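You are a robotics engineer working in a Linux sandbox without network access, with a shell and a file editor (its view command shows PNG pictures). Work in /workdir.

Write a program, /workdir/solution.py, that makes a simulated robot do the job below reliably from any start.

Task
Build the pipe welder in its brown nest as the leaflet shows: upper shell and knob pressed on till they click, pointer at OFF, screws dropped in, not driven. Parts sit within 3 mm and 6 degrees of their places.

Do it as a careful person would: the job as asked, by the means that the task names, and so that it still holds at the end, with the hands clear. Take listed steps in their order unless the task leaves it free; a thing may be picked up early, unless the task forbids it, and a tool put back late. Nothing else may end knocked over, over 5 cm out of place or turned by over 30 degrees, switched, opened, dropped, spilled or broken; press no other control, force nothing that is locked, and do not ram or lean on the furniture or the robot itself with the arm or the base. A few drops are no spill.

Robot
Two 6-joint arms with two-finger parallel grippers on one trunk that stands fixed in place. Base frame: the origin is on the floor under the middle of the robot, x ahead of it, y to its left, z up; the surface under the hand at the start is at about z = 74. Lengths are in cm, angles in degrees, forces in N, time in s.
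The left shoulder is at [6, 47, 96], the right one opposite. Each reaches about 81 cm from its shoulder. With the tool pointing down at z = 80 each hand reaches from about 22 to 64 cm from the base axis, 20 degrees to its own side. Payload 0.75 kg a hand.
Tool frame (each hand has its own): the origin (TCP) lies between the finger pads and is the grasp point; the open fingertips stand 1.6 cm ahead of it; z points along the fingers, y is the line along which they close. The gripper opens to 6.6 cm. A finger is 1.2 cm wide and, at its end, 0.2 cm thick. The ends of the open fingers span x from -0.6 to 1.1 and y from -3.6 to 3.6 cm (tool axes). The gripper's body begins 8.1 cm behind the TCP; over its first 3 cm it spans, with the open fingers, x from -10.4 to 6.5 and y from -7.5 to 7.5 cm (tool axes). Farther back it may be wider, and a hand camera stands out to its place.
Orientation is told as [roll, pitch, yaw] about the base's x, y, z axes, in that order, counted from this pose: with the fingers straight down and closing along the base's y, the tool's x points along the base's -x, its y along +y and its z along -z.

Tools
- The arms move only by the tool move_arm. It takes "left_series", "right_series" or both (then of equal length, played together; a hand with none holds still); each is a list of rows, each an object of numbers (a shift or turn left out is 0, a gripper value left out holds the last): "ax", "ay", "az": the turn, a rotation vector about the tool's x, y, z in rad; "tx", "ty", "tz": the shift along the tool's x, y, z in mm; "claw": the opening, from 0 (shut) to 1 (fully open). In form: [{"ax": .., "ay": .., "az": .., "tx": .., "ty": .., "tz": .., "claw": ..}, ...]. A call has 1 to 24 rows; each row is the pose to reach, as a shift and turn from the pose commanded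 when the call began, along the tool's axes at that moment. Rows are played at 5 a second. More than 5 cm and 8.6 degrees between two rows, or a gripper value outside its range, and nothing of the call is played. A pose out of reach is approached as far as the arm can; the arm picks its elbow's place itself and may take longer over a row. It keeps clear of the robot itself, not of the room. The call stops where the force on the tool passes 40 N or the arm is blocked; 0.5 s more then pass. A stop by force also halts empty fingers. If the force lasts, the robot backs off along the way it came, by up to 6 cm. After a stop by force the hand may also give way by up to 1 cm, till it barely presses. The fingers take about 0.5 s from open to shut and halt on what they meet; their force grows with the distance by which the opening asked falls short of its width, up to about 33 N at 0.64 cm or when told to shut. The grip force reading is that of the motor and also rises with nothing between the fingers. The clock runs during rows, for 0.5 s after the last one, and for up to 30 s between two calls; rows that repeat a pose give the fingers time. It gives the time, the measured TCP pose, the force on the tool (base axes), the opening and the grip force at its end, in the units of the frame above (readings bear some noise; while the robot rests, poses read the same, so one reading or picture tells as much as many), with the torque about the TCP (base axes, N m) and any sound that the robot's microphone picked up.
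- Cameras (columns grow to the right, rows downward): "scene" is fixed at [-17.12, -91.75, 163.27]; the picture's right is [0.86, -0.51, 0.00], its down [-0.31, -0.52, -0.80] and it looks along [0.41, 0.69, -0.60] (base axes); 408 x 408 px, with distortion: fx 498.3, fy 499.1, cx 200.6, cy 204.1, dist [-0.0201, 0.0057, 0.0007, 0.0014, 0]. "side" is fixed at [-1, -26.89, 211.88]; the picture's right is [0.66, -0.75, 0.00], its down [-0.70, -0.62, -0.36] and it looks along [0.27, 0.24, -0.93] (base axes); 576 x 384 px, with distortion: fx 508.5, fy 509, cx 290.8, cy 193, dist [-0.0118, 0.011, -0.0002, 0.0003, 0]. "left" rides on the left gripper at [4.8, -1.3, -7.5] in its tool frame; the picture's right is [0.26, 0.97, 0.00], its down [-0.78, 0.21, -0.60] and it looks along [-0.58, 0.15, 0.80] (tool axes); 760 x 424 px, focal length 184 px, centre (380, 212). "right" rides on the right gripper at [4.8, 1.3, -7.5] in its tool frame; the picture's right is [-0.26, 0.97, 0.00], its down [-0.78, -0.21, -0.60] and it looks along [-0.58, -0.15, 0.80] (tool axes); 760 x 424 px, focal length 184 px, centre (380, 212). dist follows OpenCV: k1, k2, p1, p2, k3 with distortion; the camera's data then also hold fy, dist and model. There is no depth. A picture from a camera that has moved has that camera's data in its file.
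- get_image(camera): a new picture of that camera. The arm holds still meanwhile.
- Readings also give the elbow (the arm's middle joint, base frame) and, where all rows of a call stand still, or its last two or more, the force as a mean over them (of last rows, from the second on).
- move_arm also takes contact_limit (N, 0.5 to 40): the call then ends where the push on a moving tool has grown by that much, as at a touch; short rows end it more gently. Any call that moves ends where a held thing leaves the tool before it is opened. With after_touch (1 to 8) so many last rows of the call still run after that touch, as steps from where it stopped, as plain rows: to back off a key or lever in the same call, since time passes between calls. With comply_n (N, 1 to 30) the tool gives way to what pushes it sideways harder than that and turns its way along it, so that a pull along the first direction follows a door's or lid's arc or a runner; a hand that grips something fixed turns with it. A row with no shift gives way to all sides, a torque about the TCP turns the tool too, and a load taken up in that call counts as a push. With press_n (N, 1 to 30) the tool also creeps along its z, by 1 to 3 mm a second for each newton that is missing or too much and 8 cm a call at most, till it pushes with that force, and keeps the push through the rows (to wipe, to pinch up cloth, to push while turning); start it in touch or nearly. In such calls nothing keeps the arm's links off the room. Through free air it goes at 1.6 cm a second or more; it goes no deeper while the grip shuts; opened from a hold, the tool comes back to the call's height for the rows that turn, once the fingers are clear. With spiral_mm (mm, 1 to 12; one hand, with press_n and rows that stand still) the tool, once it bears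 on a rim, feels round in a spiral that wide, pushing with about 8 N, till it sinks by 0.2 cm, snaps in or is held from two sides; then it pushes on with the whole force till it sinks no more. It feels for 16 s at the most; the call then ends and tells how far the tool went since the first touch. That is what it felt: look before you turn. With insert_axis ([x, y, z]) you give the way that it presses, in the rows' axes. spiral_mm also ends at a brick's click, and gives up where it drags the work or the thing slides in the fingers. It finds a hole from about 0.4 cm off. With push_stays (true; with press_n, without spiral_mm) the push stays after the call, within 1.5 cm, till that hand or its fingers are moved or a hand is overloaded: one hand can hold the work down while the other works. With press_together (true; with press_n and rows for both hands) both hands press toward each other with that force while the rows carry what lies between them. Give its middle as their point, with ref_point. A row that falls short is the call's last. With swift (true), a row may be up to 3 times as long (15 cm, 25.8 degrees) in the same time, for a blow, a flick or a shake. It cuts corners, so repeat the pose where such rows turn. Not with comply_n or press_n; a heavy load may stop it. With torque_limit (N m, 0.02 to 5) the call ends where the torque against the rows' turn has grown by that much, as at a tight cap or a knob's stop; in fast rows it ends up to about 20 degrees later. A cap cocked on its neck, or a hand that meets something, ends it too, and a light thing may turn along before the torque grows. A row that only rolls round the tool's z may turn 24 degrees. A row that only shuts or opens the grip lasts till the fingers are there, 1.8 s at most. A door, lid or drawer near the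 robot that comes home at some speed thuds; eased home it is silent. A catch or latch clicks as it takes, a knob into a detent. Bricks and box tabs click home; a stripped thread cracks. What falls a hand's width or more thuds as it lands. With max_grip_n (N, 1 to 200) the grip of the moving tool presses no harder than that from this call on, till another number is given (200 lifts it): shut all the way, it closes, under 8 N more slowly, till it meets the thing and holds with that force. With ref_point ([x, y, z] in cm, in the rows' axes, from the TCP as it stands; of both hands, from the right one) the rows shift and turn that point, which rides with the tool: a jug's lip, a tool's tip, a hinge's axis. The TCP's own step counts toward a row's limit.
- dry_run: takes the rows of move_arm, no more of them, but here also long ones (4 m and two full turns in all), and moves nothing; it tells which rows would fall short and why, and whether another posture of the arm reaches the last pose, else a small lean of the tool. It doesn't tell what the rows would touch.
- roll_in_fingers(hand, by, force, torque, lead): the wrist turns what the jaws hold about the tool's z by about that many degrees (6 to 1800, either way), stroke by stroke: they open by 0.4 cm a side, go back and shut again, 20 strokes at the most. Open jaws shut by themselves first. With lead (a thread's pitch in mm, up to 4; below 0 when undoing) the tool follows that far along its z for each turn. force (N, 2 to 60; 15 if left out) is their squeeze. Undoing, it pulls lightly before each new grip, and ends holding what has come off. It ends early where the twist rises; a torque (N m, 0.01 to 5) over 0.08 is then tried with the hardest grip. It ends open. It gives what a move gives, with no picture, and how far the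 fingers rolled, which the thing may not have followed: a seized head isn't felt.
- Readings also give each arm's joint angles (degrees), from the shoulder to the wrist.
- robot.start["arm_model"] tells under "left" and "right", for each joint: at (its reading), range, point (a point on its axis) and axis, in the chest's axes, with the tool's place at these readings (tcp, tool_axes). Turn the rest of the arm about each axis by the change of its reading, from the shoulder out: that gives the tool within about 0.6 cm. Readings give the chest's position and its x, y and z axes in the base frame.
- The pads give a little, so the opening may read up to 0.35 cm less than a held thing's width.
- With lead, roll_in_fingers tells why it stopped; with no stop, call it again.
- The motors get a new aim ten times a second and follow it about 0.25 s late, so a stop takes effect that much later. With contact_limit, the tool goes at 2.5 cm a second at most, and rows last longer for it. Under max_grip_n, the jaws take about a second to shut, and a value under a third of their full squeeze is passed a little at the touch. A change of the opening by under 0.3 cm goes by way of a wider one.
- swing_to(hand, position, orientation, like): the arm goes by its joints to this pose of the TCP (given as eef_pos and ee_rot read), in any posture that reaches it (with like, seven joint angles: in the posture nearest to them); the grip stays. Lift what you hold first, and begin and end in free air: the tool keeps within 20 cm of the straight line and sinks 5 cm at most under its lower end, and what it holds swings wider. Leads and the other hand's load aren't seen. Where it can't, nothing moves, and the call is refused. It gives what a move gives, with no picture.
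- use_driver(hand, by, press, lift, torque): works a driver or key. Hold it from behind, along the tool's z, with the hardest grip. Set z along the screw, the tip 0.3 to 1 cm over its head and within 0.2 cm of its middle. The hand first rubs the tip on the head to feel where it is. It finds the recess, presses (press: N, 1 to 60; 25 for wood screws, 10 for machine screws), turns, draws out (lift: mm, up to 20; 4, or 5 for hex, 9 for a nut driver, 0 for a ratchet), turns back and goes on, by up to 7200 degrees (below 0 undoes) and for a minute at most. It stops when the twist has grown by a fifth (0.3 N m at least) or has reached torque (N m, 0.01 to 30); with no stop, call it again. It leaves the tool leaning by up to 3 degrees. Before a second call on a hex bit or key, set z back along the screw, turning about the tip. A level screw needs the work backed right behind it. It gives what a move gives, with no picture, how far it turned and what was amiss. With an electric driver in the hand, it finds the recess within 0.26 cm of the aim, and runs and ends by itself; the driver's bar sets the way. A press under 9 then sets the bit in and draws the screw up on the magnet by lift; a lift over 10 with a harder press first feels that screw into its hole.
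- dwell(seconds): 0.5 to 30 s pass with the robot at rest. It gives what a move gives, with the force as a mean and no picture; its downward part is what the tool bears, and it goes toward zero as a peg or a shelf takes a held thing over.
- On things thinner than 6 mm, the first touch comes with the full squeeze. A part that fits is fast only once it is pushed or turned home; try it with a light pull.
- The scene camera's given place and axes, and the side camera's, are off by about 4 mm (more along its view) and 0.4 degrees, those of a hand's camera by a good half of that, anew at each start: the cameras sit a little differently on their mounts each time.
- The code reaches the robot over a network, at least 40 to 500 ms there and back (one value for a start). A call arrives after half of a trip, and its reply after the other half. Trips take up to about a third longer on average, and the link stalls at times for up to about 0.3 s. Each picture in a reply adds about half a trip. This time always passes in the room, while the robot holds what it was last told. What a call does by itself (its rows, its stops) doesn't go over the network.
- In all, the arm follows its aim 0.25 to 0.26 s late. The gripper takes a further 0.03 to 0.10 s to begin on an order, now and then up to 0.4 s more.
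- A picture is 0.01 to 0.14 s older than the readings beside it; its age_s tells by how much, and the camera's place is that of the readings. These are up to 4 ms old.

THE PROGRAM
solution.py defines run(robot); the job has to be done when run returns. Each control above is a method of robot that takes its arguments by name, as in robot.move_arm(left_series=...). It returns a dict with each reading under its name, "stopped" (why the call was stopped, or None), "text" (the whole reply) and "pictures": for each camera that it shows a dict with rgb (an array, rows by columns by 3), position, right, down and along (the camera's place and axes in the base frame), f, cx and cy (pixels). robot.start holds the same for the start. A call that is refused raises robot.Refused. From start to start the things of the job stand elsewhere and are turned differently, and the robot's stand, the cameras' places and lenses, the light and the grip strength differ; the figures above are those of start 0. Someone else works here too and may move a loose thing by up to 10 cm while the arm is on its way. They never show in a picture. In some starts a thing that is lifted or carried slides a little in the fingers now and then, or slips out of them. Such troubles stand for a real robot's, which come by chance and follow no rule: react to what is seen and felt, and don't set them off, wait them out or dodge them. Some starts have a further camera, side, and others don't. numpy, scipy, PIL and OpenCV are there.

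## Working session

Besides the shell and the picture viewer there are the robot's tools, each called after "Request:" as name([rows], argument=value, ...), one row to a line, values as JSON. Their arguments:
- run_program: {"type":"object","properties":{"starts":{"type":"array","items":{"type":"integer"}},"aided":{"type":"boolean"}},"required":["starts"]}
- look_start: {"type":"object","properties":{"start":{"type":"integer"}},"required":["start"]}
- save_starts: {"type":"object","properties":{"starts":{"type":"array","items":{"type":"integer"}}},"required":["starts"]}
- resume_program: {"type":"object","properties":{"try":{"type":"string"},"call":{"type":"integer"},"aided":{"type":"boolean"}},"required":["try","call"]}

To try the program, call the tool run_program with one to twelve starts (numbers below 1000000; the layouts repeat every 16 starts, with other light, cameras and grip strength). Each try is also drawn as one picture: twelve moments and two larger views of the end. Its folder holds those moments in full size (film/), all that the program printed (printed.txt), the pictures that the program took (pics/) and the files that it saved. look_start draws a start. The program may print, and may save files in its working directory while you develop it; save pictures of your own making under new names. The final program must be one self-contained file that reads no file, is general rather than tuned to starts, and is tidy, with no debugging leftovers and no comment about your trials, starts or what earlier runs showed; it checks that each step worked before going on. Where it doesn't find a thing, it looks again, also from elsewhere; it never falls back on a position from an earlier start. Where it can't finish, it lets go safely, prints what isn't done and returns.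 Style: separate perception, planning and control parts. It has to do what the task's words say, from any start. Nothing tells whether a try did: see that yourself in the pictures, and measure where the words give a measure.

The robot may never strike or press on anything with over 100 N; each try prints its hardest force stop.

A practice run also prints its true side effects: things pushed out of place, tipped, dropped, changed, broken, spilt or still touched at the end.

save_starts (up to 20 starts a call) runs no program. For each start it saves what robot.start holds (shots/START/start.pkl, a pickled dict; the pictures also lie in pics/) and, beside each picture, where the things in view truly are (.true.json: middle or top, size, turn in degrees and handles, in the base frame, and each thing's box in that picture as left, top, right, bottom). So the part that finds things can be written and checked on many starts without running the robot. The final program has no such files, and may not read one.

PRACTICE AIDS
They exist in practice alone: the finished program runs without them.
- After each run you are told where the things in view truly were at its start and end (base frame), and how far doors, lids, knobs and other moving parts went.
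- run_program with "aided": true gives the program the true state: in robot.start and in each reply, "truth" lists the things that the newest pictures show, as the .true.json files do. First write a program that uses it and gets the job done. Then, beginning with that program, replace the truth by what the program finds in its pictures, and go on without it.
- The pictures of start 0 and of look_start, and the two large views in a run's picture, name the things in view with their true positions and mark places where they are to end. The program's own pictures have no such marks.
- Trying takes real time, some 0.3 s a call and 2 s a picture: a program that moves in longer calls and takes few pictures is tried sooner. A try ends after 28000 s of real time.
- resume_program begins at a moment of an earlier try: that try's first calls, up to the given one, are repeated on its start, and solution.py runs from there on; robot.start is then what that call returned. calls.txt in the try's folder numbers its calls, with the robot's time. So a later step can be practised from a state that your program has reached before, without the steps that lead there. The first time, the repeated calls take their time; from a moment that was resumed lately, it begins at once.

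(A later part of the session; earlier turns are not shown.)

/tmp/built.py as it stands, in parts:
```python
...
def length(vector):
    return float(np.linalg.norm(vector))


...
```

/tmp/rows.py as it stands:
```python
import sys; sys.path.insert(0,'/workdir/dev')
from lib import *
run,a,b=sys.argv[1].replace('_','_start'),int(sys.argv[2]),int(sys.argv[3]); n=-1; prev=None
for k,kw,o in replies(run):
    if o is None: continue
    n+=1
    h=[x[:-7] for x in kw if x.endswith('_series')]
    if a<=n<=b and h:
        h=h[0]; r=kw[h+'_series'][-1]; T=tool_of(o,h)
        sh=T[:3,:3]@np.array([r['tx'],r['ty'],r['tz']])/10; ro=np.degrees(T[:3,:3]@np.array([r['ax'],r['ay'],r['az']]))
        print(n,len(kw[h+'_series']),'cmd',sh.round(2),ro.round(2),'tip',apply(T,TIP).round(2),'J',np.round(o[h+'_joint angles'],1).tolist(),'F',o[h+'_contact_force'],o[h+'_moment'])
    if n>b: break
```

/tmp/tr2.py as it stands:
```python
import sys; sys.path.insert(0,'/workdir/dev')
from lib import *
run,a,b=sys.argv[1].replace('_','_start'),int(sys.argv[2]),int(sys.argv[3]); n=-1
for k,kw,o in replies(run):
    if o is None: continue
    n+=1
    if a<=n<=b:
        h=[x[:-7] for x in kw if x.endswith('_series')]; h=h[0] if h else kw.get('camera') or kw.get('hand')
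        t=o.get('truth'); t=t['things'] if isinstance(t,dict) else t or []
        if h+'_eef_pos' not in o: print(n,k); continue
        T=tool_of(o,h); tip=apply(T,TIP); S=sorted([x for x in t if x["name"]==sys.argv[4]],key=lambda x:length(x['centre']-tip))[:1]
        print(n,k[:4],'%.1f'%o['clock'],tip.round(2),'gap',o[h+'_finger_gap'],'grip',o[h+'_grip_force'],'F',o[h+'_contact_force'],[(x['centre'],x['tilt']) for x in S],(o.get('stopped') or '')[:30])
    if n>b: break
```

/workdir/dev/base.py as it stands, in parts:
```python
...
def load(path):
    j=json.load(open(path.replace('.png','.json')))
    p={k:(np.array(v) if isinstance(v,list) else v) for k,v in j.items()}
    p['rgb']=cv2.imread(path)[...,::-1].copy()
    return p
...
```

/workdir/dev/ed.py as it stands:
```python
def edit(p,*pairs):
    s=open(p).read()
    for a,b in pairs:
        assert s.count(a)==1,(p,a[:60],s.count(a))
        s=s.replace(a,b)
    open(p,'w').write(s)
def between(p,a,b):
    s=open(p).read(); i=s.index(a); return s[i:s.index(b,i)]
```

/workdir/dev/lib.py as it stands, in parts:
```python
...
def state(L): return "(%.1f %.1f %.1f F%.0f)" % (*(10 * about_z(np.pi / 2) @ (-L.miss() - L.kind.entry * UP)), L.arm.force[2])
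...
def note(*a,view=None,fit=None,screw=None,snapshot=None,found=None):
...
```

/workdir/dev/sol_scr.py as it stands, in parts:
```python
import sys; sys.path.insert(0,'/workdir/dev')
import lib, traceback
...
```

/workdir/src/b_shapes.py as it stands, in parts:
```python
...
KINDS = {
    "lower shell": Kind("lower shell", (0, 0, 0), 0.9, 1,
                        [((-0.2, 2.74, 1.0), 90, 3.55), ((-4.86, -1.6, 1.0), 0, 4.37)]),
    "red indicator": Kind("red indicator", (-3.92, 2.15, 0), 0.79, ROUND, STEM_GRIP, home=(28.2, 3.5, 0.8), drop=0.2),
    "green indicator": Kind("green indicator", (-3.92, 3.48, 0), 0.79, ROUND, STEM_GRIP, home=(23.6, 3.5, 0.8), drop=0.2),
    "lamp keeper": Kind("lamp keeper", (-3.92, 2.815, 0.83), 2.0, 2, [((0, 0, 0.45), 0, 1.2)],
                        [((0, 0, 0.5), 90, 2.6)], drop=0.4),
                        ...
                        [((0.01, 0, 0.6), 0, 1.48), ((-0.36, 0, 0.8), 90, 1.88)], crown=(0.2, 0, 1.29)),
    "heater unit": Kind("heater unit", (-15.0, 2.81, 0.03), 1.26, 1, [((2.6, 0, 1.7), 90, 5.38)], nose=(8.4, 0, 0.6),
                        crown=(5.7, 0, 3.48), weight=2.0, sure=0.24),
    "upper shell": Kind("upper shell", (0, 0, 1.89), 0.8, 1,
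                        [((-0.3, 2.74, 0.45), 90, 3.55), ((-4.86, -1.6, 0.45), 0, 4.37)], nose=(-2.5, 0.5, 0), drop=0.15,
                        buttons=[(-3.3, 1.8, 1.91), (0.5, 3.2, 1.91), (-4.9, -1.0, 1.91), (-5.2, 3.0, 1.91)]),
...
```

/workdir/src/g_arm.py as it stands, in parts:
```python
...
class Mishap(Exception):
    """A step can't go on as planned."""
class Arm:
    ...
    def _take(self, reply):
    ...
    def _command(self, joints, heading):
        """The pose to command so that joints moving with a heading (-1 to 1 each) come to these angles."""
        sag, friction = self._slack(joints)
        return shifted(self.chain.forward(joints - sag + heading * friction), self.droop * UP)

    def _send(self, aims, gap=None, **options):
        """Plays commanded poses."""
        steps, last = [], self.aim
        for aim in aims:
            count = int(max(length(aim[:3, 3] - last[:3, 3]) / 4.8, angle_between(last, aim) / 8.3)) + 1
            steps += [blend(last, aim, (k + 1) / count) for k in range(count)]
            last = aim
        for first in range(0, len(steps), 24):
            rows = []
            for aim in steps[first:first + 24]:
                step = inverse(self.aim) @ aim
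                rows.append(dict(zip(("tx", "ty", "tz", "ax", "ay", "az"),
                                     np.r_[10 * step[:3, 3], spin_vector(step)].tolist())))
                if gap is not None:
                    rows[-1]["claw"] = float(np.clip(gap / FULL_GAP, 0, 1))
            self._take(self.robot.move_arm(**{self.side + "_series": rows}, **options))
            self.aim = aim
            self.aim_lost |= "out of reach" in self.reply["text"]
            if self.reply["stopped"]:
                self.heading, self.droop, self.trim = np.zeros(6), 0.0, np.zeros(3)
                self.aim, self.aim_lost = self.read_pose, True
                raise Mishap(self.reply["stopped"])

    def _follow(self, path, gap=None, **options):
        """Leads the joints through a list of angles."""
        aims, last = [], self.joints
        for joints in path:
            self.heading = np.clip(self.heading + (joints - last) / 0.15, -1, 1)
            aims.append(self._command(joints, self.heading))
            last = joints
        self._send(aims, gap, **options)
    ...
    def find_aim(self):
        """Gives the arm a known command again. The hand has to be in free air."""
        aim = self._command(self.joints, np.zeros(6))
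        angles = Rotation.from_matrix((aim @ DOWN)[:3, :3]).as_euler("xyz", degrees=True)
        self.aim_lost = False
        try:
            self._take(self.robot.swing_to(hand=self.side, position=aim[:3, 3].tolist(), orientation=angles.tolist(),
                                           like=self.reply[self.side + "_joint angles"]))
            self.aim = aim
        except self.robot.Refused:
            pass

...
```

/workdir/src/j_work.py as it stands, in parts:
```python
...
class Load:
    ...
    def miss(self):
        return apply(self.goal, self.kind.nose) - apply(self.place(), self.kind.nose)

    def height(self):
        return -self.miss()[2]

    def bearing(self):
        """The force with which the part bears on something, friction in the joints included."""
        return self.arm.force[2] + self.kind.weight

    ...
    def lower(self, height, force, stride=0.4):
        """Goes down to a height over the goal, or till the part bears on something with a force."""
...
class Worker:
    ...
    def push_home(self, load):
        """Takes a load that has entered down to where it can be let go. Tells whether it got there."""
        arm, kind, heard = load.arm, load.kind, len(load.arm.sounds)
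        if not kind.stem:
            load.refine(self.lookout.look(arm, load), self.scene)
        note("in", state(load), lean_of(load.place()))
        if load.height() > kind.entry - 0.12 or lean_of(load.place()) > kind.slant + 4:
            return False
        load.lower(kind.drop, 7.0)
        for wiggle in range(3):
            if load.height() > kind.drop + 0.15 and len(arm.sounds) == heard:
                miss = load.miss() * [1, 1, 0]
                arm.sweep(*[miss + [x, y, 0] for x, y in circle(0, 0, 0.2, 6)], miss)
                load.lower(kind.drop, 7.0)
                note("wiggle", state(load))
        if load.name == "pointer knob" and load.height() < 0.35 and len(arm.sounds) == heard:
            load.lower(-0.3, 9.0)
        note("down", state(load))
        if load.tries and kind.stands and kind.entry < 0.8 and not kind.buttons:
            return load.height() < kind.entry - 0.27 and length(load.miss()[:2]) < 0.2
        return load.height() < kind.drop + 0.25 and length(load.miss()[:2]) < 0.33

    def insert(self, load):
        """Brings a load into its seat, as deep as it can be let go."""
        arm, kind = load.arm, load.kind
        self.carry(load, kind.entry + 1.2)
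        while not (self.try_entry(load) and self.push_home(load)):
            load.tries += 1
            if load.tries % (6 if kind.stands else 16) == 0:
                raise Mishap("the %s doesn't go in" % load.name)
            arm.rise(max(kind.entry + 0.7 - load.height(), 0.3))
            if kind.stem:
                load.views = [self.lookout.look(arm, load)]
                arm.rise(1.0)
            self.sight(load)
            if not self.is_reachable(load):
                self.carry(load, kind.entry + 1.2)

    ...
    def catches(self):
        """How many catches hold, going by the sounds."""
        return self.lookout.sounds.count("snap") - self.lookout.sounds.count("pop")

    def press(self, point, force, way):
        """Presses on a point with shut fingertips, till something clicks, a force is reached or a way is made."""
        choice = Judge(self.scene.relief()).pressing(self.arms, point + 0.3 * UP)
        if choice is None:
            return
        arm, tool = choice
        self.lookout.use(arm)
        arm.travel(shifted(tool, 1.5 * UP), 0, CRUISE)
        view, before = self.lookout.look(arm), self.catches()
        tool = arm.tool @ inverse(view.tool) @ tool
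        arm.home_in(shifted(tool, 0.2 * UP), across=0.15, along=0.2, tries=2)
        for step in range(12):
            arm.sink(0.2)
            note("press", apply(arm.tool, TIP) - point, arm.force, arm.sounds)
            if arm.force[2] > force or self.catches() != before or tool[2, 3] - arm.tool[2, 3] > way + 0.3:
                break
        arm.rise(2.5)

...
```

```bash
cd /workdir && cat src/h_plan.py
```

```text
# ======================================================================================
# Planning: grasps, and ways to bring a part to its seat
# ======================================================================================


def finger_points(gap):
    """Points on the fingers, in the tool's frame."""
    points = []
    for rise in np.r_[np.arange(0, 2.5, 0.2), np.arange(2.5, 7.1, 0.75)]:
        inner, outer = gap / 2 + FINGER_TAPER * rise, gap / 2 + 0.2 + 0.43 * min(rise, 5.6)
        xs = np.linspace(-0.13 - 0.365 * rise, 0.84 + (0.2 if rise < 5 else 0.3) * rise, 5 + int(rise))
        points += [(x, sign * y, TIP_Z - rise) for x in xs for y in (inner, outer) for sign in (-1, 1)]
    return np.array(points)


BODY_POINTS = np.array([(x, y, z) for z in (-8.1, -11.1, -15.0) for x, half in (
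    (-10.4, 3.0), (-8.0, 3.0), (-5.5, 3.0), (-3.0, 7.5), (0.0, 7.5), (3.0, 7.5), (4.8, 3.5), (6.5, 3.5))
                        for y in np.linspace(-half, half, 7)])
BODY_GUARD = np.array([(9.1, 0, -9), (-6, 0, -9)] + [(x, side * y, -9) for side in (-1, 1)
                                                     for x, y in ((0, 10.7), (7, 7.5), (-4.5, 7.5))])
STAND_EDGE = 15.2
LEANS = (0, 8, -8, 16, -16, 24, -24, 32, -32, 40, -38, 46, -44, 52)
OPENING, LETTING_GO = 0.9, 0.36
SHALLOW_BITE = np.array([-0.35, 0.0, -0.15])
DETOUR = 20.0


class Grasp:
    """A way to hold a part: hand is the tool's pose in the part's frame, bite the point's offset from the fingertips."""

    def __init__(self, cost, point, yaw, width, lean, bite, spare, opening=OPENING):
        self.cost, self.point, self.width, self.lean, self.spare = cost, np.array(point, float), width, lean, spare
        self.opening = opening
        self.hand = pose(point) @ turn("z", yaw - 90) @ DOWN @ turn("y", -lean) @ pose(-TIP - bite)

    def gap(self, twist=0.0):
        """The opening with which the fingers come down."""
        return min(self.width + self.opening + abs(twist) / 40, FULL_GAP)

    def twisted(self, place, twist):
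        """The pose into which the closing fingers turn a part."""
        pivot = apply(place, self.point)
        return pose(pivot) @ turn("z", twist) @ pose(-pivot) @ place


def grasps_of(kind, upright=True):
    leans = LEANS if upright else LEANS + (90, -90, 70, -70, 110, -110, 136, -136, 128, -128, 142, -142)
    bites = [(12 * back, kind.bite + back * UP) for back in ((0,) if upright else (0, 0.2, 0.35))]
    costs = {lean: kind.big * max(0, abs(lean) - 20) for lean in leans}
    if kind.screw:
        bites = bites[:1] + [(6, SHALLOW_BITE)] * (not upright)
        costs = {lean: 30 * (lean < 16) + 1.2 * max(0, lean - 32) * (lean < 56) for lean in leans if 0 <= lean <= 90}
    opening = OPENING if upright else 0.5
    return [Grasp(3 * rank + extra + cost, point, yaw + flip, width, lean, bite, rank >= len(kind.grips), opening)
            for rank, (point, yaw, width) in enumerate(kind.grips + kind.spare) for flip in (0, 180)
            for lean, cost in costs.items() for extra, bite in bites]


def tool_lean(tool):
    return 180 - lean_of(tool)


class Judge:
    """Rates poses of a hand among the things on the bench. Lower is better; None means impossible."""

    def __init__(self, relief):
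        self.relief = relief
        self._fingers = {}

    def fingers_room(self, tool, gap, margin):
        gap = round(gap, 1)
        if gap not in self._fingers:
            self._fingers[gap] = finger_points(gap)
        return self.relief.room(apply(tool, self._fingers[gap]), margin)

    def widest(self, tool, width):
        """How wide there is room to open the fingers round a part."""
        spare = next((spare for spare in (1.2, 0.9, 0.7, 0.5) if self.fingers_room(tool, width + spare, 0.1) > 0), LETTING_GO)
        return min(width + spare, FULL_GAP)

    def opening(self, tool, least):
        """The opening with which the fingers best come down round a part."""
        spare = next((spare for spare in (0.9, 0.6, 0.3) if self.fingers_room(tool, least + spare, 0.4) > 0), 0)
        return min(least + spare, FULL_GAP)

    def reach(self, arm, tool, lift):
        chain = arm.chain
        if chain.stretch(tool) < -4:
            return None
        for height in (lift, 0):
            joints = arm.calibration.joints(shifted(tool, height * UP))
            read = chain.forward(joints)
            if not chain.reaches(read, 0.7) or apply(read, BODY_GUARD)[:, 0].min() < STAND_EDGE:
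                return None
        return (4 * max(0.0, 2.5 - chain.stretch(read)) + 1.5 * max(0.0, joints[1] - 65)
                + 0.2 * max(0.0, abs(joints[5]) - 140) + 0.5 * max(0.0, 30 - joints[4]))

    def hand(self, arm, tool, gap, lift, sink=0.0):
        """sink: how much higher than planned the hand may let go."""
        if tool[2, 2] > -0.56 or abs(tool[2, 1]) > 0.45:
            return None
        cost = self.reach(arm, tool, lift)
        if cost is None or self.relief.room(apply(tool, BODY_POINTS), 0.6) < 0.3:
            return None
        for margin, penalty in ((0.4, 0), (0.2, 4), (0.1, 10), (0.0, 25)):
            if self.fingers_room(tool, gap, margin) + sink > 0.02:
                return cost + penalty + 40 * abs(tool[2, 1])
        return None

    def best(self, arm, hand, places, gap, lift, lean_cost, sink=0.0):
        """The cost and the best of some poses of a part that look alike."""
        rated = []
        for place in places:
            tool = place @ hand
            cost = self.hand(arm, tool, gap, lift, sink)
            if cost is not None:
                spun = abs(arm.chain.solve(tool)[5])
                rated.append((cost + lean_cost * tool_lean(tool) + 0.01 * spun, place))
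        return min(rated, key=lambda item: item[0]) if rated else (None, None)

    def vantage(self, arm, point, distance, slope, spun, gap):
        """A free pose from which the camera has a point in view; slope tells how obliquely."""
        bearing = arm.chain.bearing(point)
        options = itertools.product(range(-20, 57, 4), range(-90, 91, 15), (0, 3, 6), (0, 2, 4, 6))
        for lean, swivel, farther, outward in sorted(options, key=lambda item: np.abs(item) @ (0.1, 0.05, 0.7, 0.7)):
            tool = turn("z", bearing) @ turn("y", -lean) @ turn("z", spun + swivel) @ DOWN
            aim = [4.8 - slope * (distance + farther), 0, distance + farther - 7.5]
            tool = shifted(tool, point + [outward, 0, 0] - apply(tool, aim))
            cost = self.reach(arm, tool, 0)
            if cost is not None and cost < 3 and self.relief.room(apply(tool, BODY_POINTS), 1.5) > 1.5 and \
                    self.fingers_room(tool, gap, 1.0) > 1:
                return tool
        return None

    def pressing(self, arms, point):
        """The arm and the pose with which shut fingertips best press on a point, or None."""
        rated = []
        for arm, lean in itertools.product(arms, LEANS[:9]):
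            hand = Grasp(0, (0, 0, 0.5 * abs(np.sin(np.radians(lean)))), 0, 0, lean, 0, False).hand
            cost, place = self.best(arm, hand, [flat_pose(*point, yaw) for yaw in range(0, 360, 20)], 0, 3.0, 0.5, 0.2)
            if cost is not None:
                rated.append((cost, arm, place @ hand))
        return min(rated, key=lambda item: item[0])[1:] if rated else None


class Move:
    """One pick and place: the arm, the grasp, and the part's pose before and after.

    twist: how far the closing fingers turn the part.
    """

    def __init__(self, cost, arm, grasp, start, twist, goal=None, to_seat=False):
        self.cost, self.arm, self.grasp, self.start, self.twist = cost, arm, grasp, start, twist
        self.goal, self.to_seat = goal, to_seat

    def ending(self, cost, goal, to_seat):
        return Move(self.cost + cost, self.arm, self.grasp, self.start, self.twist, goal, to_seat)


def cheapest(moves):
    return min((move for move in moves if move is not None), key=lambda move: move.cost, default=None)


class Planner:
    """Finds the next move for a part: straight to its seat, or to a free spot from which that is easier.

    Grasps like those that have failed count as dearer.
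    """

    def __init__(self, scene, arms, name, failed=()):
        self.scene, self.arms, self.name, self.kind = scene, arms, name, KINDS[name]
        self.judge = Judge(scene.relief(without=[name]))
        self.place = scene.places[name]
        self.grasps = grasps_of(self.kind, lean_of(self.place) < 45)
        for grasp, other in itertools.product(self.grasps, failed):
            grasp.cost += (other.width == grasp.width) * (10 if abs(other.lean - grasp.lean) < 10 else 5)
        seats = [scene.seat(name) @ twist for twist in self.kind.alike()]
        self.endings = []
        fitting = [grasp for grasp in self.grasps if not (grasp.spare and (self.kind.stands or self.kind.screw))]
        for arm, grasp in itertools.product(arms, fitting):
            cost, goal = self.judge.best(arm, grasp.hand, seats, grasp.width + LETTING_GO, self.kind.entry + 1.5, 0.35,
                                         self.kind.drop if self.kind.screw else min(0.3, self.kind.entry / 2))
            if cost is not None:
                self.endings.append((cost + 2 * DETOUR * grasp.spare, arm, grasp, goal))
        self.endings.sort(key=lambda item: item[0] + item[2].cost)

    def pick(self, arm, grasp, place, twists=(0,), sink=0.0):
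        for twist in twists:
            starts = [place @ alike for alike in self.kind.alike(True)]
            turned = [grasp.twisted(start, twist) for start in starts] if twist else starts
            cost, best = self.judge.best(arm, grasp.hand, turned, grasp.gap(twist), 3.0, 0.2, sink)
            if cost is not None:
                start = next(start for start, other in zip(starts, turned) if other is best)
                return Move(cost + grasp.cost + abs(twist), arm, grasp, start, twist)
        return None

    def picks(self, twists=(0,), sink=0.0):
        """The ways to take the part up as it lies, the best first."""
        moves = [self.pick(arm, grasp, self.place, twists, sink) for arm in self.arms for grasp in self.grasps]
        return sorted(filter(None, moves), key=lambda move: move.cost)

    def put(self, picks, spots):
        """The best move that sets the part down in one of some poses."""
        rated = [(pick, self.judge.best(pick.arm, pick.grasp.hand, spots, pick.grasp.gap(), 3.0, 0.2)) for pick in picks]
        return cheapest(pick.ending(cost + DETOUR, spot, False) for pick, (cost, spot) in rated if cost is not None)

    def direct(self, place):
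        best = None
        for cost, arm, grasp, goal in self.endings:
            if best is not None and cost + grasp.cost >= best.cost:
                break
            pick = self.pick(arm, grasp, place)
            best = cheapest([best, pick and pick.ending(cost, goal, True)])
        return best

    def free_spots(self, side, near):
        """Poses of the part on one of its sides, on level ground with room round them, nearest to a point first."""
        kind, relief = self.kind, self.judge.relief
        side = shifted(side, -apply(side, kind.middle) * [1, 1, 0] - apply(side, kind.skin)[:, 2].min() * UP)
        body = np.unique(np.round(apply(side, kind.skin) * [2, 2, 0]) / 2, axis=0)
        base = body * (0.6 if kind.big else 2.0)
        grid = np.array(list(itertools.product(np.arange(-36, 39, 2.0), np.arange(-15, 12, 2.0), [0.0])))
        grid[:, 2] = relief.height(apply(self.scene.station, grid), 0.0)[0]
        for x, y, level in grid[np.argsort(np.linalg.norm(apply(self.scene.station, grid) - near, axis=1))]:
            for yaw in range(0, 360, 30) if level < 1.1 else ():
                spot = flat_pose(x, y, level, yaw)
                points, spot = apply(spot, body), self.scene.station @ spot
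                if points[:, 1].min() > BENCH_EDGE + 1 and points[:, 0].max() < 40 and \
                        relief.room(apply(spot, body), 0.8 if kind.big else 1.8) > -0.1 and \
                        relief.height(apply(spot, base), 0.0)[0].min() > level - 0.1:
                    yield spot @ side

    def detour(self, to_beat, twists=(0,)):
        """The best move to an upright pose from which the part can go to its seat."""
        picks = [pick for pick in self.picks(twists) if abs(pick.grasp.lean) < 56][:14]
        if not picks or not self.endings:
            return None
        best, floor = None, DETOUR + picks[0].cost + self.endings[0][0]
        for count, spot in enumerate(self.free_spots(pose(), self.place[:3, 3]) if floor < to_beat else ()):
            way = 0.05 * length(spot[:3, 3] - self.place[:3, 3]) + 0.01 * count
            if floor + way + 2 >= to_beat:
                break
            move = self.put(picks, [spot])
            onward = self.direct(spot) if move is not None and move.cost + way < to_beat else None
            if onward is not None and move.cost + onward.cost + way < to_beat:
                best, to_beat = move, move.cost + onward.cost + way
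        return best

    def turn_round(self):
        """A move that lays a fallen part so that it can then be stood up, or taken to its seat."""
        picks = (self.picks() or self.picks(sink=0.2))[:30]
        sides = [side for side, _ in self.kind.sides() if 45 < lean_of(side) < 135]
        if picks and lean_of(self.place) < 135:
            alike = [side @ twist for side in sides for twist in self.kind.alike(True)]
            sides = [min(alike, key=lambda side: (side @ picks[0].grasp.hand)[2, 2])]
        elif self.kind.turns == ROUND:
            sides = [side @ twist for side in sides for twist in self.kind.alike()[::2]]
        standing = [grasp for grasp in self.grasps if 36 < abs(grasp.lean) < 56]
        for side in sides if picks else ():
            handy = picks[0].arm.chain.shoulder * [1, 0.6, 0] + [32, 0, BENCH_Z]
            for spot in itertools.islice(self.free_spots(side, handy), 240):
                move = self.put(picks, [spot])
                if move is not None and not self.kind.stands:
                    if self.direct(spot):
                        return move
                elif move is not None:
                    onward = filter(None, (self.pick(move.arm, grasp, spot) for grasp in standing))
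                    upright = [shifted(turn("z", yaw), apply(spot, self.kind.middle) * [1, 1, 0]
                                       + apply(spot, self.kind.skin)[:, 2].min() * UP) for yaw in range(0, 360, 30)]
                    if self.put(list(onward), upright):
                        return move
        return None

    def put_back(self, move, held):
        """A move that stands a held part on the bench, with the hand turned as it was meant to be if need be."""
        for hand in (inverse(held), move.grasp.hand):
            for spot in itertools.islice(self.free_spots(pose(), self.place[:3, 3]), 600):
                if self.judge.hand(move.arm, spot @ hand, move.grasp.gap(), 3.0) is not None:
                    return Move(0, move.arm, move.grasp, self.place, 0, spot @ hand @ held)
        return Move(0, move.arm, move.grasp, self.place, 0, move.start @ move.grasp.hand @ held)

    def next_move(self):
        if not self.kind.stands:
            return self.direct(self.place) or (self.turn_round() if lean_of(self.place) > 45 else None)
        if lean_of(self.place) > 45:
            return self.detour(np.inf) or self.turn_round()
        direct = self.direct(self.place)
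        return self.detour(np.inf if direct is None else direct.cost) or direct or self.detour(np.inf, (14, -14, 28, -28))
```

```bash
cd /workdir && python /tmp/rows.py 029_47 526 545; python /tmp/tr2.py 029_47 528 545 "heater unit"; cat src/e_kinematics.py
```

```text
526 2 cmd [-0.    0.   -0.15] [0. 0. 0.] tip [46.91  6.42 77.42] J [45.8, 67.6, 0.0, 28.2, -3.4, 90.7, 131.0] F [-8.7, 9.1, -0.7] [-0.03, -0.04, 0.01]
527 2 cmd [-0.    0.   -0.15] [0. 0. 0.] tip [46.99  6.37 77.43] J [45.8, 67.8, 0.0, 27.9, -3.4, 90.7, 130.9] F [-9.7, 10.2, 0.0] [-0.1, -0.06, -0.03]
528 2 cmd [-0.    0.   -0.15] [0. 0. 0.] tip [47.    6.37 77.43] J [45.7, 67.8, 0.0, 27.9, -3.4, 90.7, 130.9] F [-7.4, 8.5, 0.9] [-0.07, -0.02, -0.06]
529 2 cmd [-0.    0.   -0.15] [0. 0. 0.] tip [47.01  6.37 77.4 ] J [45.7, 67.9, 0.0, 27.8, -3.3, 90.6, 130.9] F [-8.3, 8.2, 3.6] [0.17, 0.06, 0.03]
530 14 cmd [-0.    0.12 -0.09] [ 0.34  0.   -0.  ] tip [47.16  6.29 77.36] J [45.8, 68.1, 0.0, 27.4, -3.7, 90.6, 130.8] F [-8.8, 9.0, 4.1] [-0.31, -0.07, -0.03]
531 5 cmd [ 0.49 -0.71  4.72] [-1.43 -1.53 -0.44] tip [47.58  5.59 81.08] J [46.0, 71.5, 0.0, 13.3, -3.8, 99.9, 130.2] F [-0.3, 0.3, -2.1] [-0.1, -0.16, -0.02]
533 4 cmd [ 0.24 -0.49  3.34] [-1.   -1.01 -0.38] tip [47.49  5.68 81.11] J [46.0, 71.5, 0.0, 13.3, -3.8, 100.2, 130.2] F [-1.4, 2.0, -2.6] [-0.07, -0.13, 0.03]
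534 24 cmd [-4.37  5.89 -6.29] [  -8.34    2.89 -118.22] tip [46.43  6.89 77.67] J [45.9, 67.3, 0.0, 28.5, -3.7, 92.3, 116.8] F [-4.6, 4.4, -0.3] [-0.13, 0.01, -0.03]
535 7 cmd [ 0.43 -0.42  6.27] [-2.22 -2.14 -0.28] tip [46.41  6.9  81.62] J [45.9, 62.7, 0.0, 30.1, -3.7, 94.1, 116.5] F [1.2, -1.8, -7.3] [-0.15, -0.07, -0.02]
537 22 cmd [ 3.73  2.38 -4.47] [  -2.71   -5.75 -105.  ] tip [42.92  9.78 78.4 ] J [45.9, 39.3, 0.0, 82.4, -2.5, 48.8, 13.3] F [-0.2, -1.1, -1.1] [0.06, 0.13, 0.03]
538 4 cmd [ 0.37 -0.37 -1.07] [-0.6  -0.61  0.04] tip [43.02  9.77 76.79] J [45.9, 41.3, 0.0, 82.0, -2.8, 47.4, 13.4] F [-5.3, 4.7, -1.4] [0.1, 0.14, 0.06]
539 3 cmd [-0.01  0.01 -0.4 ] [0. 0. 0.] tip [43.16  9.66 76.77] J [45.9, 41.4, 0.0, 81.9, -2.9, 47.0, 13.5] F [-4.5, 4.2, 1.3] [0.16, 0.11, 0.06]
540 3 cmd [-0.01  0.01 -0.4 ] [0. 0. 0.] tip [43.35  9.49 76.75] J [45.9, 41.5, 0.0, 81.8, -3.0, 46.5, 13.7] F [-5.1, 5.5, 7.3] [0.37, 0.06, 0.08]
541 1 cmd [ 0.15 -0.08  1.  ] [-0.27 -0.43 -0.02] tip [43.31  9.51 76.76] J [45.9, 41.5, 0.0, 81.7, -3.0, 46.7, 13.7] F [-0.1, 0.5, 0.4] [0.14, -0.01, 0.0]
542 1 cmd [0. 0. 0.] [0. 0. 0.] tip [43.3   9.49 76.77] J [45.9, 41.5, 0.0, 81.7, -2.9, 46.7, 13.7] F [0.6, 1.2, -0.8] [0.02, -0.05, 0.02]
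543 7 cmd [ 0.26 -0.39  4.03] [-0.85 -0.45 -0.21] tip [43.34  9.49 79.71] J [45.9, 38.8, 0.0, 80.5, -2.7, 51.1, 13.6] F [-0.2, -0.8, -3.9] [-0.06, -0.12, -0.02]
544 12 cmd [ 1.05 -2.57  5.12] [ 10.17   6.27 -59.35] tip [45.44  9.33 86.91] J [43.5, 44.9, 0.0, 53.8, 1.3, 82.1, -50.3] F [-8.3, 7.7, -0.3] [-0.09, -0.14, 0.0]
528 move 866.2 [47.    6.37 77.43] gap 5.47 grip 23.5 F [-7.4, 8.5, 0.9] [([47.1, 8.6, 77.3], 3)] 
529 move 867.2 [47.01  6.37 77.4 ] gap 5.47 grip 23.3 F [-8.3, 8.2, 3.6] [([47.1, 8.6, 77.2], 3)] 
530 move 870.6 [47.16  6.29 77.36] gap 5.47 grip 23.4 F [-8.8, 9.0, 4.1] [([47.3, 8.5, 77.2], 3)] 
531 move 872.2 [47.58  5.59 81.08] gap 5.47 grip 24.0 F [-0.3, 0.3, -2.1] [([47.7, 7.7, 80.9], 4)] 
532 get_image
533 move 873.7 [47.49  5.68 81.11] gap 5.47 grip 23.3 F [-1.4, 2.0, -2.6] [([47.6, 7.8, 80.9], 4)] 
534 move 876.0 [46.43  6.89 77.67] gap 5.47 grip 23.3 F [-4.6, 4.4, -0.3] [([47.1, 9.0, 77.4], 6)] stopped in row 7 (left hand): 
535 move 878.0 [46.41  6.9  81.62] gap 5.47 grip 23.9 F [1.2, -1.8, -7.3] [([47.1, 9.0, 81.4], 6)] 
536 swin 878.8 [46.4   6.86 81.86] gap 5.47 grip 24.1 F [-1.1, 0.5, -3.3] [([47.1, 9.0, 81.6], 6)] 
537 move 883.8 [42.92  9.78 78.4 ] gap 5.47 grip 23.9 F [-0.2, -1.1, -1.1] [([45.0, 8.2, 78.3], 3)] 
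538 move 885.2 [43.02  9.77 76.79] gap 5.47 grip 23.5 F [-5.3, 4.7, -1.4] [([45.1, 8.2, 76.7], 3)] 
539 move 886.4 [43.16  9.66 76.77] gap 5.47 grip 23.9 F [-4.5, 4.2, 1.3] [([45.2, 8.1, 76.7], 2)] 
540 move 887.6 [43.35  9.49 76.75] gap 5.47 grip 23.6 F [-5.1, 5.5, 7.3] [([45.4, 7.9, 76.7], 2)] 
541 move 888.4 [43.31  9.51 76.76] gap 5.47 grip 23.9 F [-0.1, 0.5, 0.4] [([45.3, 8.0, 76.7], 2)] 
542 move 889.4 [43.3   9.49 76.77] gap 6.6 grip 0.1 F [0.6, 1.2, -0.8] [([45.3, 8.0, 76.8], 0)] 
543 move 891.4 [43.34  9.49 79.71] gap 6.6 grip 0.1 F [-0.2, -0.8, -3.9] [([45.3, 8.0, 76.8], 0)] 
544 move 894.4 [45.44  9.33 86.91] gap 6.6 grip 0.0 F [-8.3, 7.7, -0.3] [([45.3, 8.0, 76.8], 0)] 
545 get_image
# ======================================================================================
# Control: the arms
# ======================================================================================

DOWN = np.diag([-1.0, 1.0, -1.0, 1.0])


def about_y(angle):
    c, s = np.cos(angle), np.sin(angle)
    return np.array([[c, 0, s], [0, 1, 0], [-s, 0, c]])


def about_z(angle):
    c, s = np.cos(angle), np.sin(angle)
    return np.array([[c, -s, 0], [s, c, 0], [0, 0, 1]])


class Chain:
    """An arm's kinematics. Joints, in degrees: waist, shoulder, elbow, forearm roll, wrist, spin."""

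    MARGINS = np.array([5, 1.5, 5, 10, 4, 8])

    def __init__(self, model, chest):
        points = np.array(model["point"]) + np.round(chest)
        self.shoulder = points[1]
        upper = points[3] - points[1]
        self.upper, self.fore = length(upper), length(points[5] - points[3])
        self.hand = length(np.array(model["tcp"]) + np.round(chest) - points[5])
        self.crook = np.arctan2(length(upper[:2]), upper[2]) - np.radians(model["at"][1])
        self.limits = np.array(model["range"])[[0, 1, 3, 4, 5, 6]]

    def frames(self, joints):
        """The tool's pose, and a point on and the direction of each joint's axis."""
        q = np.radians(joints)
        waist = about_z(q[0])
        elbow = self.shoulder + self.upper * (waist @ about_y(q[1] + self.crook))[:, 2]
        fore = waist @ about_y(q[1] + q[2])
        wrist = elbow + self.fore * fore[:, 2]
        rolled = fore @ about_z(q[3])
        tool = rolled @ about_y(q[4]) @ about_z(q[5])
        points = np.array([self.shoulder, self.shoulder, elbow, wrist, wrist, wrist])
        axes = np.array([UP, waist[:, 1], waist[:, 1], fore[:, 2], rolled[:, 1], tool[:, 2]])
        return pose(wrist + self.hand * tool[:, 2], tool), points, axes

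    def forward(self, joints):
        return self.frames(joints)[0]

    def jacobian(self, joints):
        """The tool's shift (cm) and turn (rad) for one degree of each joint."""
        tool, points, axes = self.frames(joints)
        return np.radians(np.vstack([np.cross(axes, tool[:3, 3] - points).T, axes.T]))

    def stretch(self, tool):
        """How much nearer than its full reach the wrist stays to the shoulder."""
        return self.upper + self.fore - length(tool[:3, 3] - self.hand * tool[:3, 2] - self.shoulder)

    def solve(self, tool):
        """The joints that give a pose; for a pose out of reach, those of the stretched arm."""
        wrist = tool[:3, 3] - self.hand * tool[:3, 2] - self.shoulder
        cosine = (wrist @ wrist - self.upper ** 2 - self.fore ** 2) / (2 * self.upper * self.fore)
        bend = np.arccos(np.clip(cosine, -1, 1))
        waist = np.arctan2(wrist[1], wrist[0])
        upper = np.arctan2(length(wrist[:2]), wrist[2]) - np.arctan2(
            self.fore * np.sin(bend), self.upper + self.fore * np.cos(bend))
        rest = (about_z(waist) @ about_y(upper + bend)).T @ tool[:3, :3]
        return np.degrees([waist, upper - self.crook, bend + self.crook, np.arctan2(rest[1, 2], rest[0, 2]),
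                           np.arccos(np.clip(rest[2, 2], -1, 1)), np.arctan2(rest[2, 1], -rest[2, 0])])

    def reaches(self, tool, spare=0.8):
        """Whether a pose lies well inside the arm's range."""
        joints = self.solve(tool)
        inside = (joints > self.limits[:, 0] + self.MARGINS).all() and (joints < self.limits[:, 1] - self.MARGINS).all()
        return bool(inside and self.stretch(tool) > spare and joints[4] > 15 and abs(joints[3]) < 100)

    def bearing(self, point):
        return float(np.degrees(np.arctan2(point[1] - self.shoulder[1], point[0] - self.shoulder[0])))


class Calibration:
    """Where a hand truly is for a reading of its motors, as learned from its pictures.

    The unknowns are six joint offsets, a shift and two tilts of the shoulder, and a shift of the fingers.
    """

    SPREAD = np.array([2.0, 0.4, 0.5, 2.5, 2.0, 3.5, 1.5, 1.5, 0.3, 0.1, 0.1, 0.06, 0.06, 0.08])
    SCATTER = np.linalg.inv(belief(0.03, 0.04))

    def __init__(self, chain):
        self.chain = chain
        self.forget()

    def forget(self):
        self.state, self.covariance = np.zeros(len(self.SPREAD)), np.diag(self.SPREAD ** 2)
        self.sightings = []

    def base(self):
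        tilt = spin(np.radians(np.r_[self.state[9:11], 0]))
        return pose(self.chain.shoulder + self.state[6:9], tilt) @ pose(-self.chain.shoulder)

    def tool(self, joints):
        return self.base() @ self.chain.forward(joints + self.state[:6]) @ pose(self.state[11:])

    def joints(self, tool):
        return self.chain.solve(inverse(self.base()) @ tool @ pose(-self.state[11:])) - self.state[:6]

    def effects(self, joints):
        """The tool's pose, and how each unknown nudges it."""
        tool = self.tool(joints)
        tilts = np.radians(np.c_[np.cross(np.eye(3)[:2], tool[:3, 3] - self.chain.shoulder), np.eye(3)[:2]]).T
        return tool, np.hstack([self.chain.jacobian(joints + self.state[:6]), np.eye(6)[:, :3], tilts,
                                np.eye(6)[:, :3] @ tool[:3, :3]])

    def doubt(self, joints):
        """The covariance of the tool's pose."""
        effects = self.effects(joints)[1]
        return effects @ self.covariance @ effects.T + self.SCATTER

    def learn(self, joints, tool, information):
        """Takes in a pose that a picture showed, and solves anew; sightings that disagree count less."""
        weight = np.linalg.inv(np.linalg.inv(information + 1e-6 * np.eye(6)) + self.SCATTER)
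        self.sightings = self.sightings[:20] + self.sightings[20:][-19:] + [(joints, tool, weight)]
        for attempt in range(3 if len(self.sightings) < 6 else 1):
            total = np.diag(self.SPREAD ** -2.0)
            pull = -total @ self.state
            for joints, seen, weight in self.sightings:
                expected, effects = self.effects(joints)
                miss = difference(expected, seen)
                trust = 1 if len(self.sightings) < 6 and attempt == 0 else 1 / (1 + miss @ weight @ miss / 40)
                total = total + trust * effects.T @ weight @ effects
                pull = pull + trust * effects.T @ weight @ miss
            self.covariance = np.linalg.inv(total)
            self.state = self.state + self.covariance @ pull
```

```bash
cd /workdir && grep -l CRASH runs/029*/log.txt runs/031*/log.txt; grep -c REFUSED runs/029*/log.txt | tr '\n' ' '; cat > /tmp/e1.py <<'EOF'
import sys; sys.path.insert(0,'/workdir/dev')
from ed import *
edit('/workdir/src/g_arm.py',
('''            self._take(self.robot.move_arm(**{self.side + "_series": rows}, **options))
            self.aim = aim
            self.aim_lost |= "out of reach" in self.reply["text"]
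            if self.reply["stopped"]:
                self.heading, self.droop, self.trim = np.zeros(6), 0.0, np.zeros(3)
                self.aim, self.aim_lost = self.read_pose, True
                raise Mishap(self.reply["stopped"])
''','''            try:
                self._take(self.robot.move_arm(**{self.side + "_series": rows}, **options))
            except self.robot.Refused as refusal:
                raise Mishap(str(refusal)) from None
            self.aim = aim
            self.aim_lost |= "out of reach" in self.reply["text"]
            if self.reply["stopped"]:
                self.heading, self.droop, self.trim = np.zeros(6), 0.0, np.zeros(3)
                self.aim, self.aim_lost = self.read_pose, True
                raise Mishap(self.reply["stopped"])
        if "out of reach" in self.reply["text"]:
            reached = self._command(self.joints, np.zeros(6))
            if length(reached[:3, 3] - self.aim[:3, 3]) > 1.2:
                self.aim = reached
'''),
('''        self.aim_lost = False
        try:
''','''        try:
'''),
('''            self.aim = aim
        except self.robot.Refused:''','''            self.aim, self.aim_lost = aim, False
        except self.robot.Refused:'''))
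edit('/workdir/src/b_shapes.py',
('(-3.92, 2.815, 0.83), 2.0','(-3.92, 2.815, 0.83, 3), 2.0'),
('(-15.0, 2.81, 0.03)','(-15.07, 2.78, 0.03)'),
('nose=(-2.5, 0.5, 0), drop=0.15,','nose=(-2.5, 0.5, 0), drop=0.05,'))
edit('/workdir/src/j_work.py',
('''        arm, kind, heard = load.arm, load.kind, len(load.arm.sounds)
        if not kind.stem:''','''        arm, kind = load.arm, load.kind
        if self.has_clicked():
            return True
        if not kind.stem:'''),
('''            if load.height() > kind.drop + 0.15 and len(arm.sounds) == heard:
''','''            hangs = load.height() > kind.drop + 0.15 or kind.big and kind.buttons and load.bearing() > 6
            if hangs and not self.has_clicked():
'''),
('''        if load.name == "pointer knob" and load.height() < 0.35 and len(arm.sounds) == heard:
            load.lower(-0.3, 9.0)
        note("down", state(load))
''','''        if kind.buttons and not kind.big and load.height() < 0.35 and not self.has_clicked():
            load.lower(-0.3, 9.0)
        note("down", state(load))
        if self.has_clicked():
            return True
'''),
('''        return load.height() < kind.drop + 0.25 and length(load.miss()[:2]) < 0.33
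''','''        return load.height() < max(kind.drop, 0.1 * bool(kind.big and kind.buttons)) + 0.25 and length(load.miss()[:2]) < 0.33
'''),
('''    def press(self, point, force, way):''','''    def has_clicked(self):
        """Whether one more catch holds than the seated parts have."""
        return self.catches() > sum(bool(KINDS[name].buttons) for name in self.scene.seated)

    def press(self, point, force, way):'''))
EOF
python /tmp/e1.py; grep -h "SOUND" runs/029*/log.txt runs/031*/log.txt | cut -d' ' -f3- | sort | uniq -c; cat src/i_look.py
```

```text
runs/029_start44/log.txt:0 runs/029_start45/log.txt:0 runs/029_start46/log.txt:0 runs/029_start47/log.txt:1 runs/029_start48/log.txt:0 runs/029_start49/log.txt:0 runs/029_start50/log.txt:0 runs/029_start51/log.txt:0 runs/029_start52/log.txt:0 runs/029_start53/log.txt:0 runs/029_start54/log.txt:0 runs/029_start55/log.txt:0      46 SOUND snap 
# ======================================================================================
# The job: looking round
# ======================================================================================

CRUISE = BENCH_Z + 8.0
PARKED = {"left": flat_pose(28, 45, 100, -5) @ DOWN, "right": flat_pose(28, -45, 100, 5) @ DOWN}
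OUTER_SIDE = {"left": -1, "right": 1}
ROUNDS = {"left": [(-12, -11), (-27, -11), (-42, -11), (-42, 3), (-28, 10), (-13, 8)],
          "right": [(5, -11), (20, -11), (35, -11), (35, 3), (20, 3), (4, 3), (4, 15), (19, 16), (35, 15), (31, 26)]}


class Lookout:
    """Takes the hands' cameras round, and keeps the scene up to date."""

    def __init__(self, robot):
        self.robot, self.sounds = robot, []
        self.arms = [Arm(robot, side, self.sounds) for side in ("left", "right")]
        self.scene, self.active = None, None

    def use(self, arm):
        """Parks the other arm."""
        for other in self.arms:
            if other is not arm and self.active is not arm:
                self.park(other)
        self.active = arm

    def park(self, arm):
        if length((arm.tool - PARKED[arm.side])[:3, 3]) > 4:
            arm.travel(PARKED[arm.side], cruise=CRUISE + 3)

    def look(self, arm, load=None):
        """A view from a hand's camera, placed by the station."""
        picture, view = arm.look()
        if load is None and arm.camera.mount_views < 4 and arm.gap > 1:
            arm.camera.learn_mount(picture, arm.gap)
            view = arm.camera.view(picture, arm.gap)
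        view.bare = view.hidden
        if load is not None:
            view.cover(load.kind.shape.moved(view.tool @ load.held), 5)
        scene = self.scene
        others = join([BENCH_TOP.moved(scene.station)] + scene.solids([load.name] if load else []))
        fit = arm.camera.locate(view, STATION, scene.station, others)
        view.placed = fit.support > 0.4
        note("look", arm.side, "%.2f" % fit.support, fit.count, difference(arm.calibration.tool(view.joints), view.tool))
        return view

    def visit(self, arm, point, distance, slope=0.14, spun=0.0, gap=FULL_GAP):
        """A list with the view of a point from a distance; it is empty if the arm can't get there."""
        tool = Judge(self.scene.relief()).vantage(arm, point, distance, slope, spun, gap)
        if tool is None:
            return []
        self.use(arm)
        arm.travel(tool, gap, CRUISE)
        return [self.look(arm)]

    def find_station(self):
        """Finds the station with the fixed cameras, or else with those of the hands."""
        pictures = self.robot.start["pictures"]
        fixed = [camera for camera in pictures if camera not in OUTER_SIDE]
        station, match = find_station([pictures[camera] for camera in fixed])
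        if match < 0.25:
            for arm in self.arms:
                self.park(arm)
            station, match = find_station([self.robot.get_image(camera=camera)["pictures"][camera] for camera in pictures])
        if match < 0.15:
            raise Mishap("the nest isn't in sight")
        self.scene = Scene(station)

    def calibrate(self, arm):
        """Shows a hand's camera the station from several sides."""
        side = OUTER_SIDE[arm.side]
        arm.camera.learn_mount(self.robot.start["pictures"][arm.side], arm.gap)
        for attempt in range(3):
            views = []
            for x, y, distance, spun, gap in ((9, 0, 28, 0, FULL_GAP), (9, -2, 21, 50, 4), (18, 0, 18, -50, 2.5),
                                              (9, 2, 17, -100 * side, 1.5)):
                point = apply(self.scene.station, [side * x, y - 3 * attempt, 1])
                views += self.visit(arm, point, distance, spun=spun + 20 * attempt, gap=gap)
            if sum(view.placed for view in views) >= 3:
                return views
            arm.calibration.forget()
        raise Mishap("the %s camera doesn't make out the station" % arm.side)

    def make_round(self, arm, points):
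        return [view for x, y in points
                for view in self.visit(arm, apply(self.scene.station, [x, y, 1]), 21, spun=25 * OUTER_SIDE[arm.side])]

    def prepare(self):
        """Finds the station, the leaflet and the parts."""
        self.find_station()
        views = []
        for arm in self.arms:
            views += self.calibrate(arm) + self.make_round(arm, ROUNDS[arm.side][:6])
        self.scene.leaflet = find_leaflet(views, self.scene.station)
        views += self.make_round(self.arms[1], ROUNDS["right"][6:])
        self.take_stock(views, self.scene.loose())

    def take_stock(self, views, names, near=None, reach=0.0):
        found = Stock(self.scene, views, names).take(names, near, reach) if views else {}
        for name, finding in found.items():
            note("found", name, "sc %.1f q %.2f sup %.2f" % (finding.score, finding.quality, finding.fit.support), apply(inverse(self.scene.station), apply(finding.place, KINDS[name].middle)), "yaw %.0f lean %.0f" % (yaw_of(finding.place), lean_of(finding.place)), fit=finding.fit)
            self.scene.places[name] = finding.place
        return found

    def arms_near(self, point):
        """Both arms, the handier one first."""
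        return sorted(self.arms, key=lambda arm: length(point - arm.chain.shoulder) - 8 * (arm is self.active))

    def inspect(self, name):
        """Looks closely at where a part was last seen. Tells whether it is there."""
        scene, kind, point = self.scene, KINDS[name], self.scene.middle(name)
        views = []
        for arm in self.arms_near(point):
            for spun in () if views else sorted((-45, 45), key=lambda angle: abs(angle - arm.joints[5])):
                views += self.visit(arm, point, 19 if kind.big else 14, 0.3 if kind.big else 0.5, spun)
        if not views:
            return False
        standing = next((self.standing(name, views, place) for place in scene.stands(name)
                         if length(apply(place, kind.middle) - point) < 3), None)
        if kind.screw and not (standing and standing.plausible):
            return self.find_in(name, views, point, 2.5)
        if kind.screw:
            scene.places[name] = standing.place
            return True
        names = [other for other in LOOK_ALIKE if other in scene.loose()] if name in LOOK_ALIKE else [name]
        found = Stock(scene, views, names).assign(names, point, 0.6 * kind.radius + 1, name)
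        for other, finding in found.items():
            note("close", other, "sc %.1f q %.2f sup %.2f" % (finding.score, finding.quality, finding.fit.support), difference(scene.places.get(other, pose()), finding.place), "lean %.0f" % lean_of(finding.place), fit=finding.fit)
            scene.places[other] = finding.place
        if standing and standing.plausible and (name not in found or standing.fit.support > 0.7 * found[name].fit.support):
            scene.places[name] = standing.place
            return True
        return name in found

    def find_in(self, name, views, near=None, reach=np.inf):
        """Looks for a part that lies about in some views, within reach of a point. Tells whether it was found."""
        scene = self.scene
        if not KINDS[name].screw:
            names = [other for other in scene.loose()
                     if near is None or other not in scene.places or length(scene.middle(other) - near) < reach]
            return name in self.take_stock(views, names, near, reach)
        place = Litter(scene, views, name).find(scene.station[:3, 3] if near is None else near, reach)
        if place is not None:
            scene.places[name] = place
        return place is not None

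    def search(self, name, near):
        """Looks for a part round a point, then all over the bench. Tells whether it was found."""
        self.scene.places.pop(name, None)
        if near is not None:
            x, y, _ = apply(inverse(self.scene.station), near)
            points = [(x, y)] + [(np.clip(x + dx, -48, 40), np.clip(y + dy, -13, 26)) for dx, dy in circle(0, 0, 8, 4)]
            if self.find_in(name, self.make_round(self.arms_near(near)[0], points), near, 16):
                return True
        return self.find_in(name, [view for arm in self.arms for view in self.make_round(arm, ROUNDS[arm.side])])

    def locate(self, name, handled):
        """Makes sure of a part's pose. Tells whether it was found."""
        scene, kind = self.scene, KINDS[name]
        if not handled and scene.at_home(name):
            return True
        near = scene.middle(name) if name in scene.places else None
        if near is not None and self.inspect(name):
            return True
        for place in scene.stands(name) if handled else ():
            if near is None or length(apply(place, kind.middle) - near) > 3:
                scene.places[name] = place
                if self.inspect(name):
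                    return True
        return any(self.search(name, point) and self.inspect(name) for point in (near, None))

    def measure(self, name, views, place, shift, turning, expected=None):
        """The fit of a part near a pose, give or take a shift and a turn."""
        kind = KINDS[name]
        middle = apply(place, kind.middle)
        prior = carried(belief(shift, turning), place[:3, 3] - middle)
        reach = int(np.clip(np.max(shift) * 25, 4, 10))
        fit = Fit(views, kind.shape, place, prior, self.scene.backdrop([name], middle), (reach, max(3, reach // 2), 3, 2),
                  3.0 if kind.big else 2.0, expected)
        note("measure", name, "%.2f" % fit.support, fit.count, difference(place, fit.place), fit=fit)
        return fit

    def spot(self, name, views, place):
        """What some views show round a pose of a part, set against all else that is there."""
        kind, scene = KINDS[name], self.scene
        ground = Relief(scene.station, [(BENCH_TOP + STATION).moved(scene.station)] + scene.solids([name]))
        middle = apply(place, kind.middle)
        return Spot(middle, [Evidence(view, ground) for view in views], ground, scene.backdrop([name], middle),
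                    kind.radius + 0.3)

    def standing(self, name, views, place):
        """The finding of a part in or over one of its stands, or None if the views don't show that place."""
        spot = self.spot(name, views, place)
        found = spot.standing(name, place) if spot.patches else None
        note("standing", name, *(["sc %.1f q %.2f sup %.2f" % (found.score, found.quality, found.fit.support), difference(place, found.place), found.plausible] if found else []), fit=found and found.fit)
        return found

    def shows(self, name, view, place):
        """How well a view's colours bear out a part in a pose, from -1 to 1."""
        spot = self.spot(name, [view], place)
        if not spot.patches:
            return 0.0
        explained, _, area = spot.best_shift(KINDS[name], place, np.zeros((1, 3)), 1500, spot.backdrop)
        note("shows", name, "%.2f of %.1f" % (explained / max(area, 0.1), area))
        return explained / max(area, 0.1)

    def find_shell(self, view):
        """Refines the place of what is built so far, by the shell that shows most. It has some play in its nest."""
        scene = self.scene
        name = "upper shell" if "upper shell" in scene.seated else "lower shell"
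        fit = self.measure(name, [view], scene.places[name], [0.08, 0.08, 0.04], [0.15, 0.15, 0.7],
                           scene.seat("lower shell") @ KINDS[name].seat)
        if fit.support > 0.25:
            scene.seat_part(name, fit.place)
```

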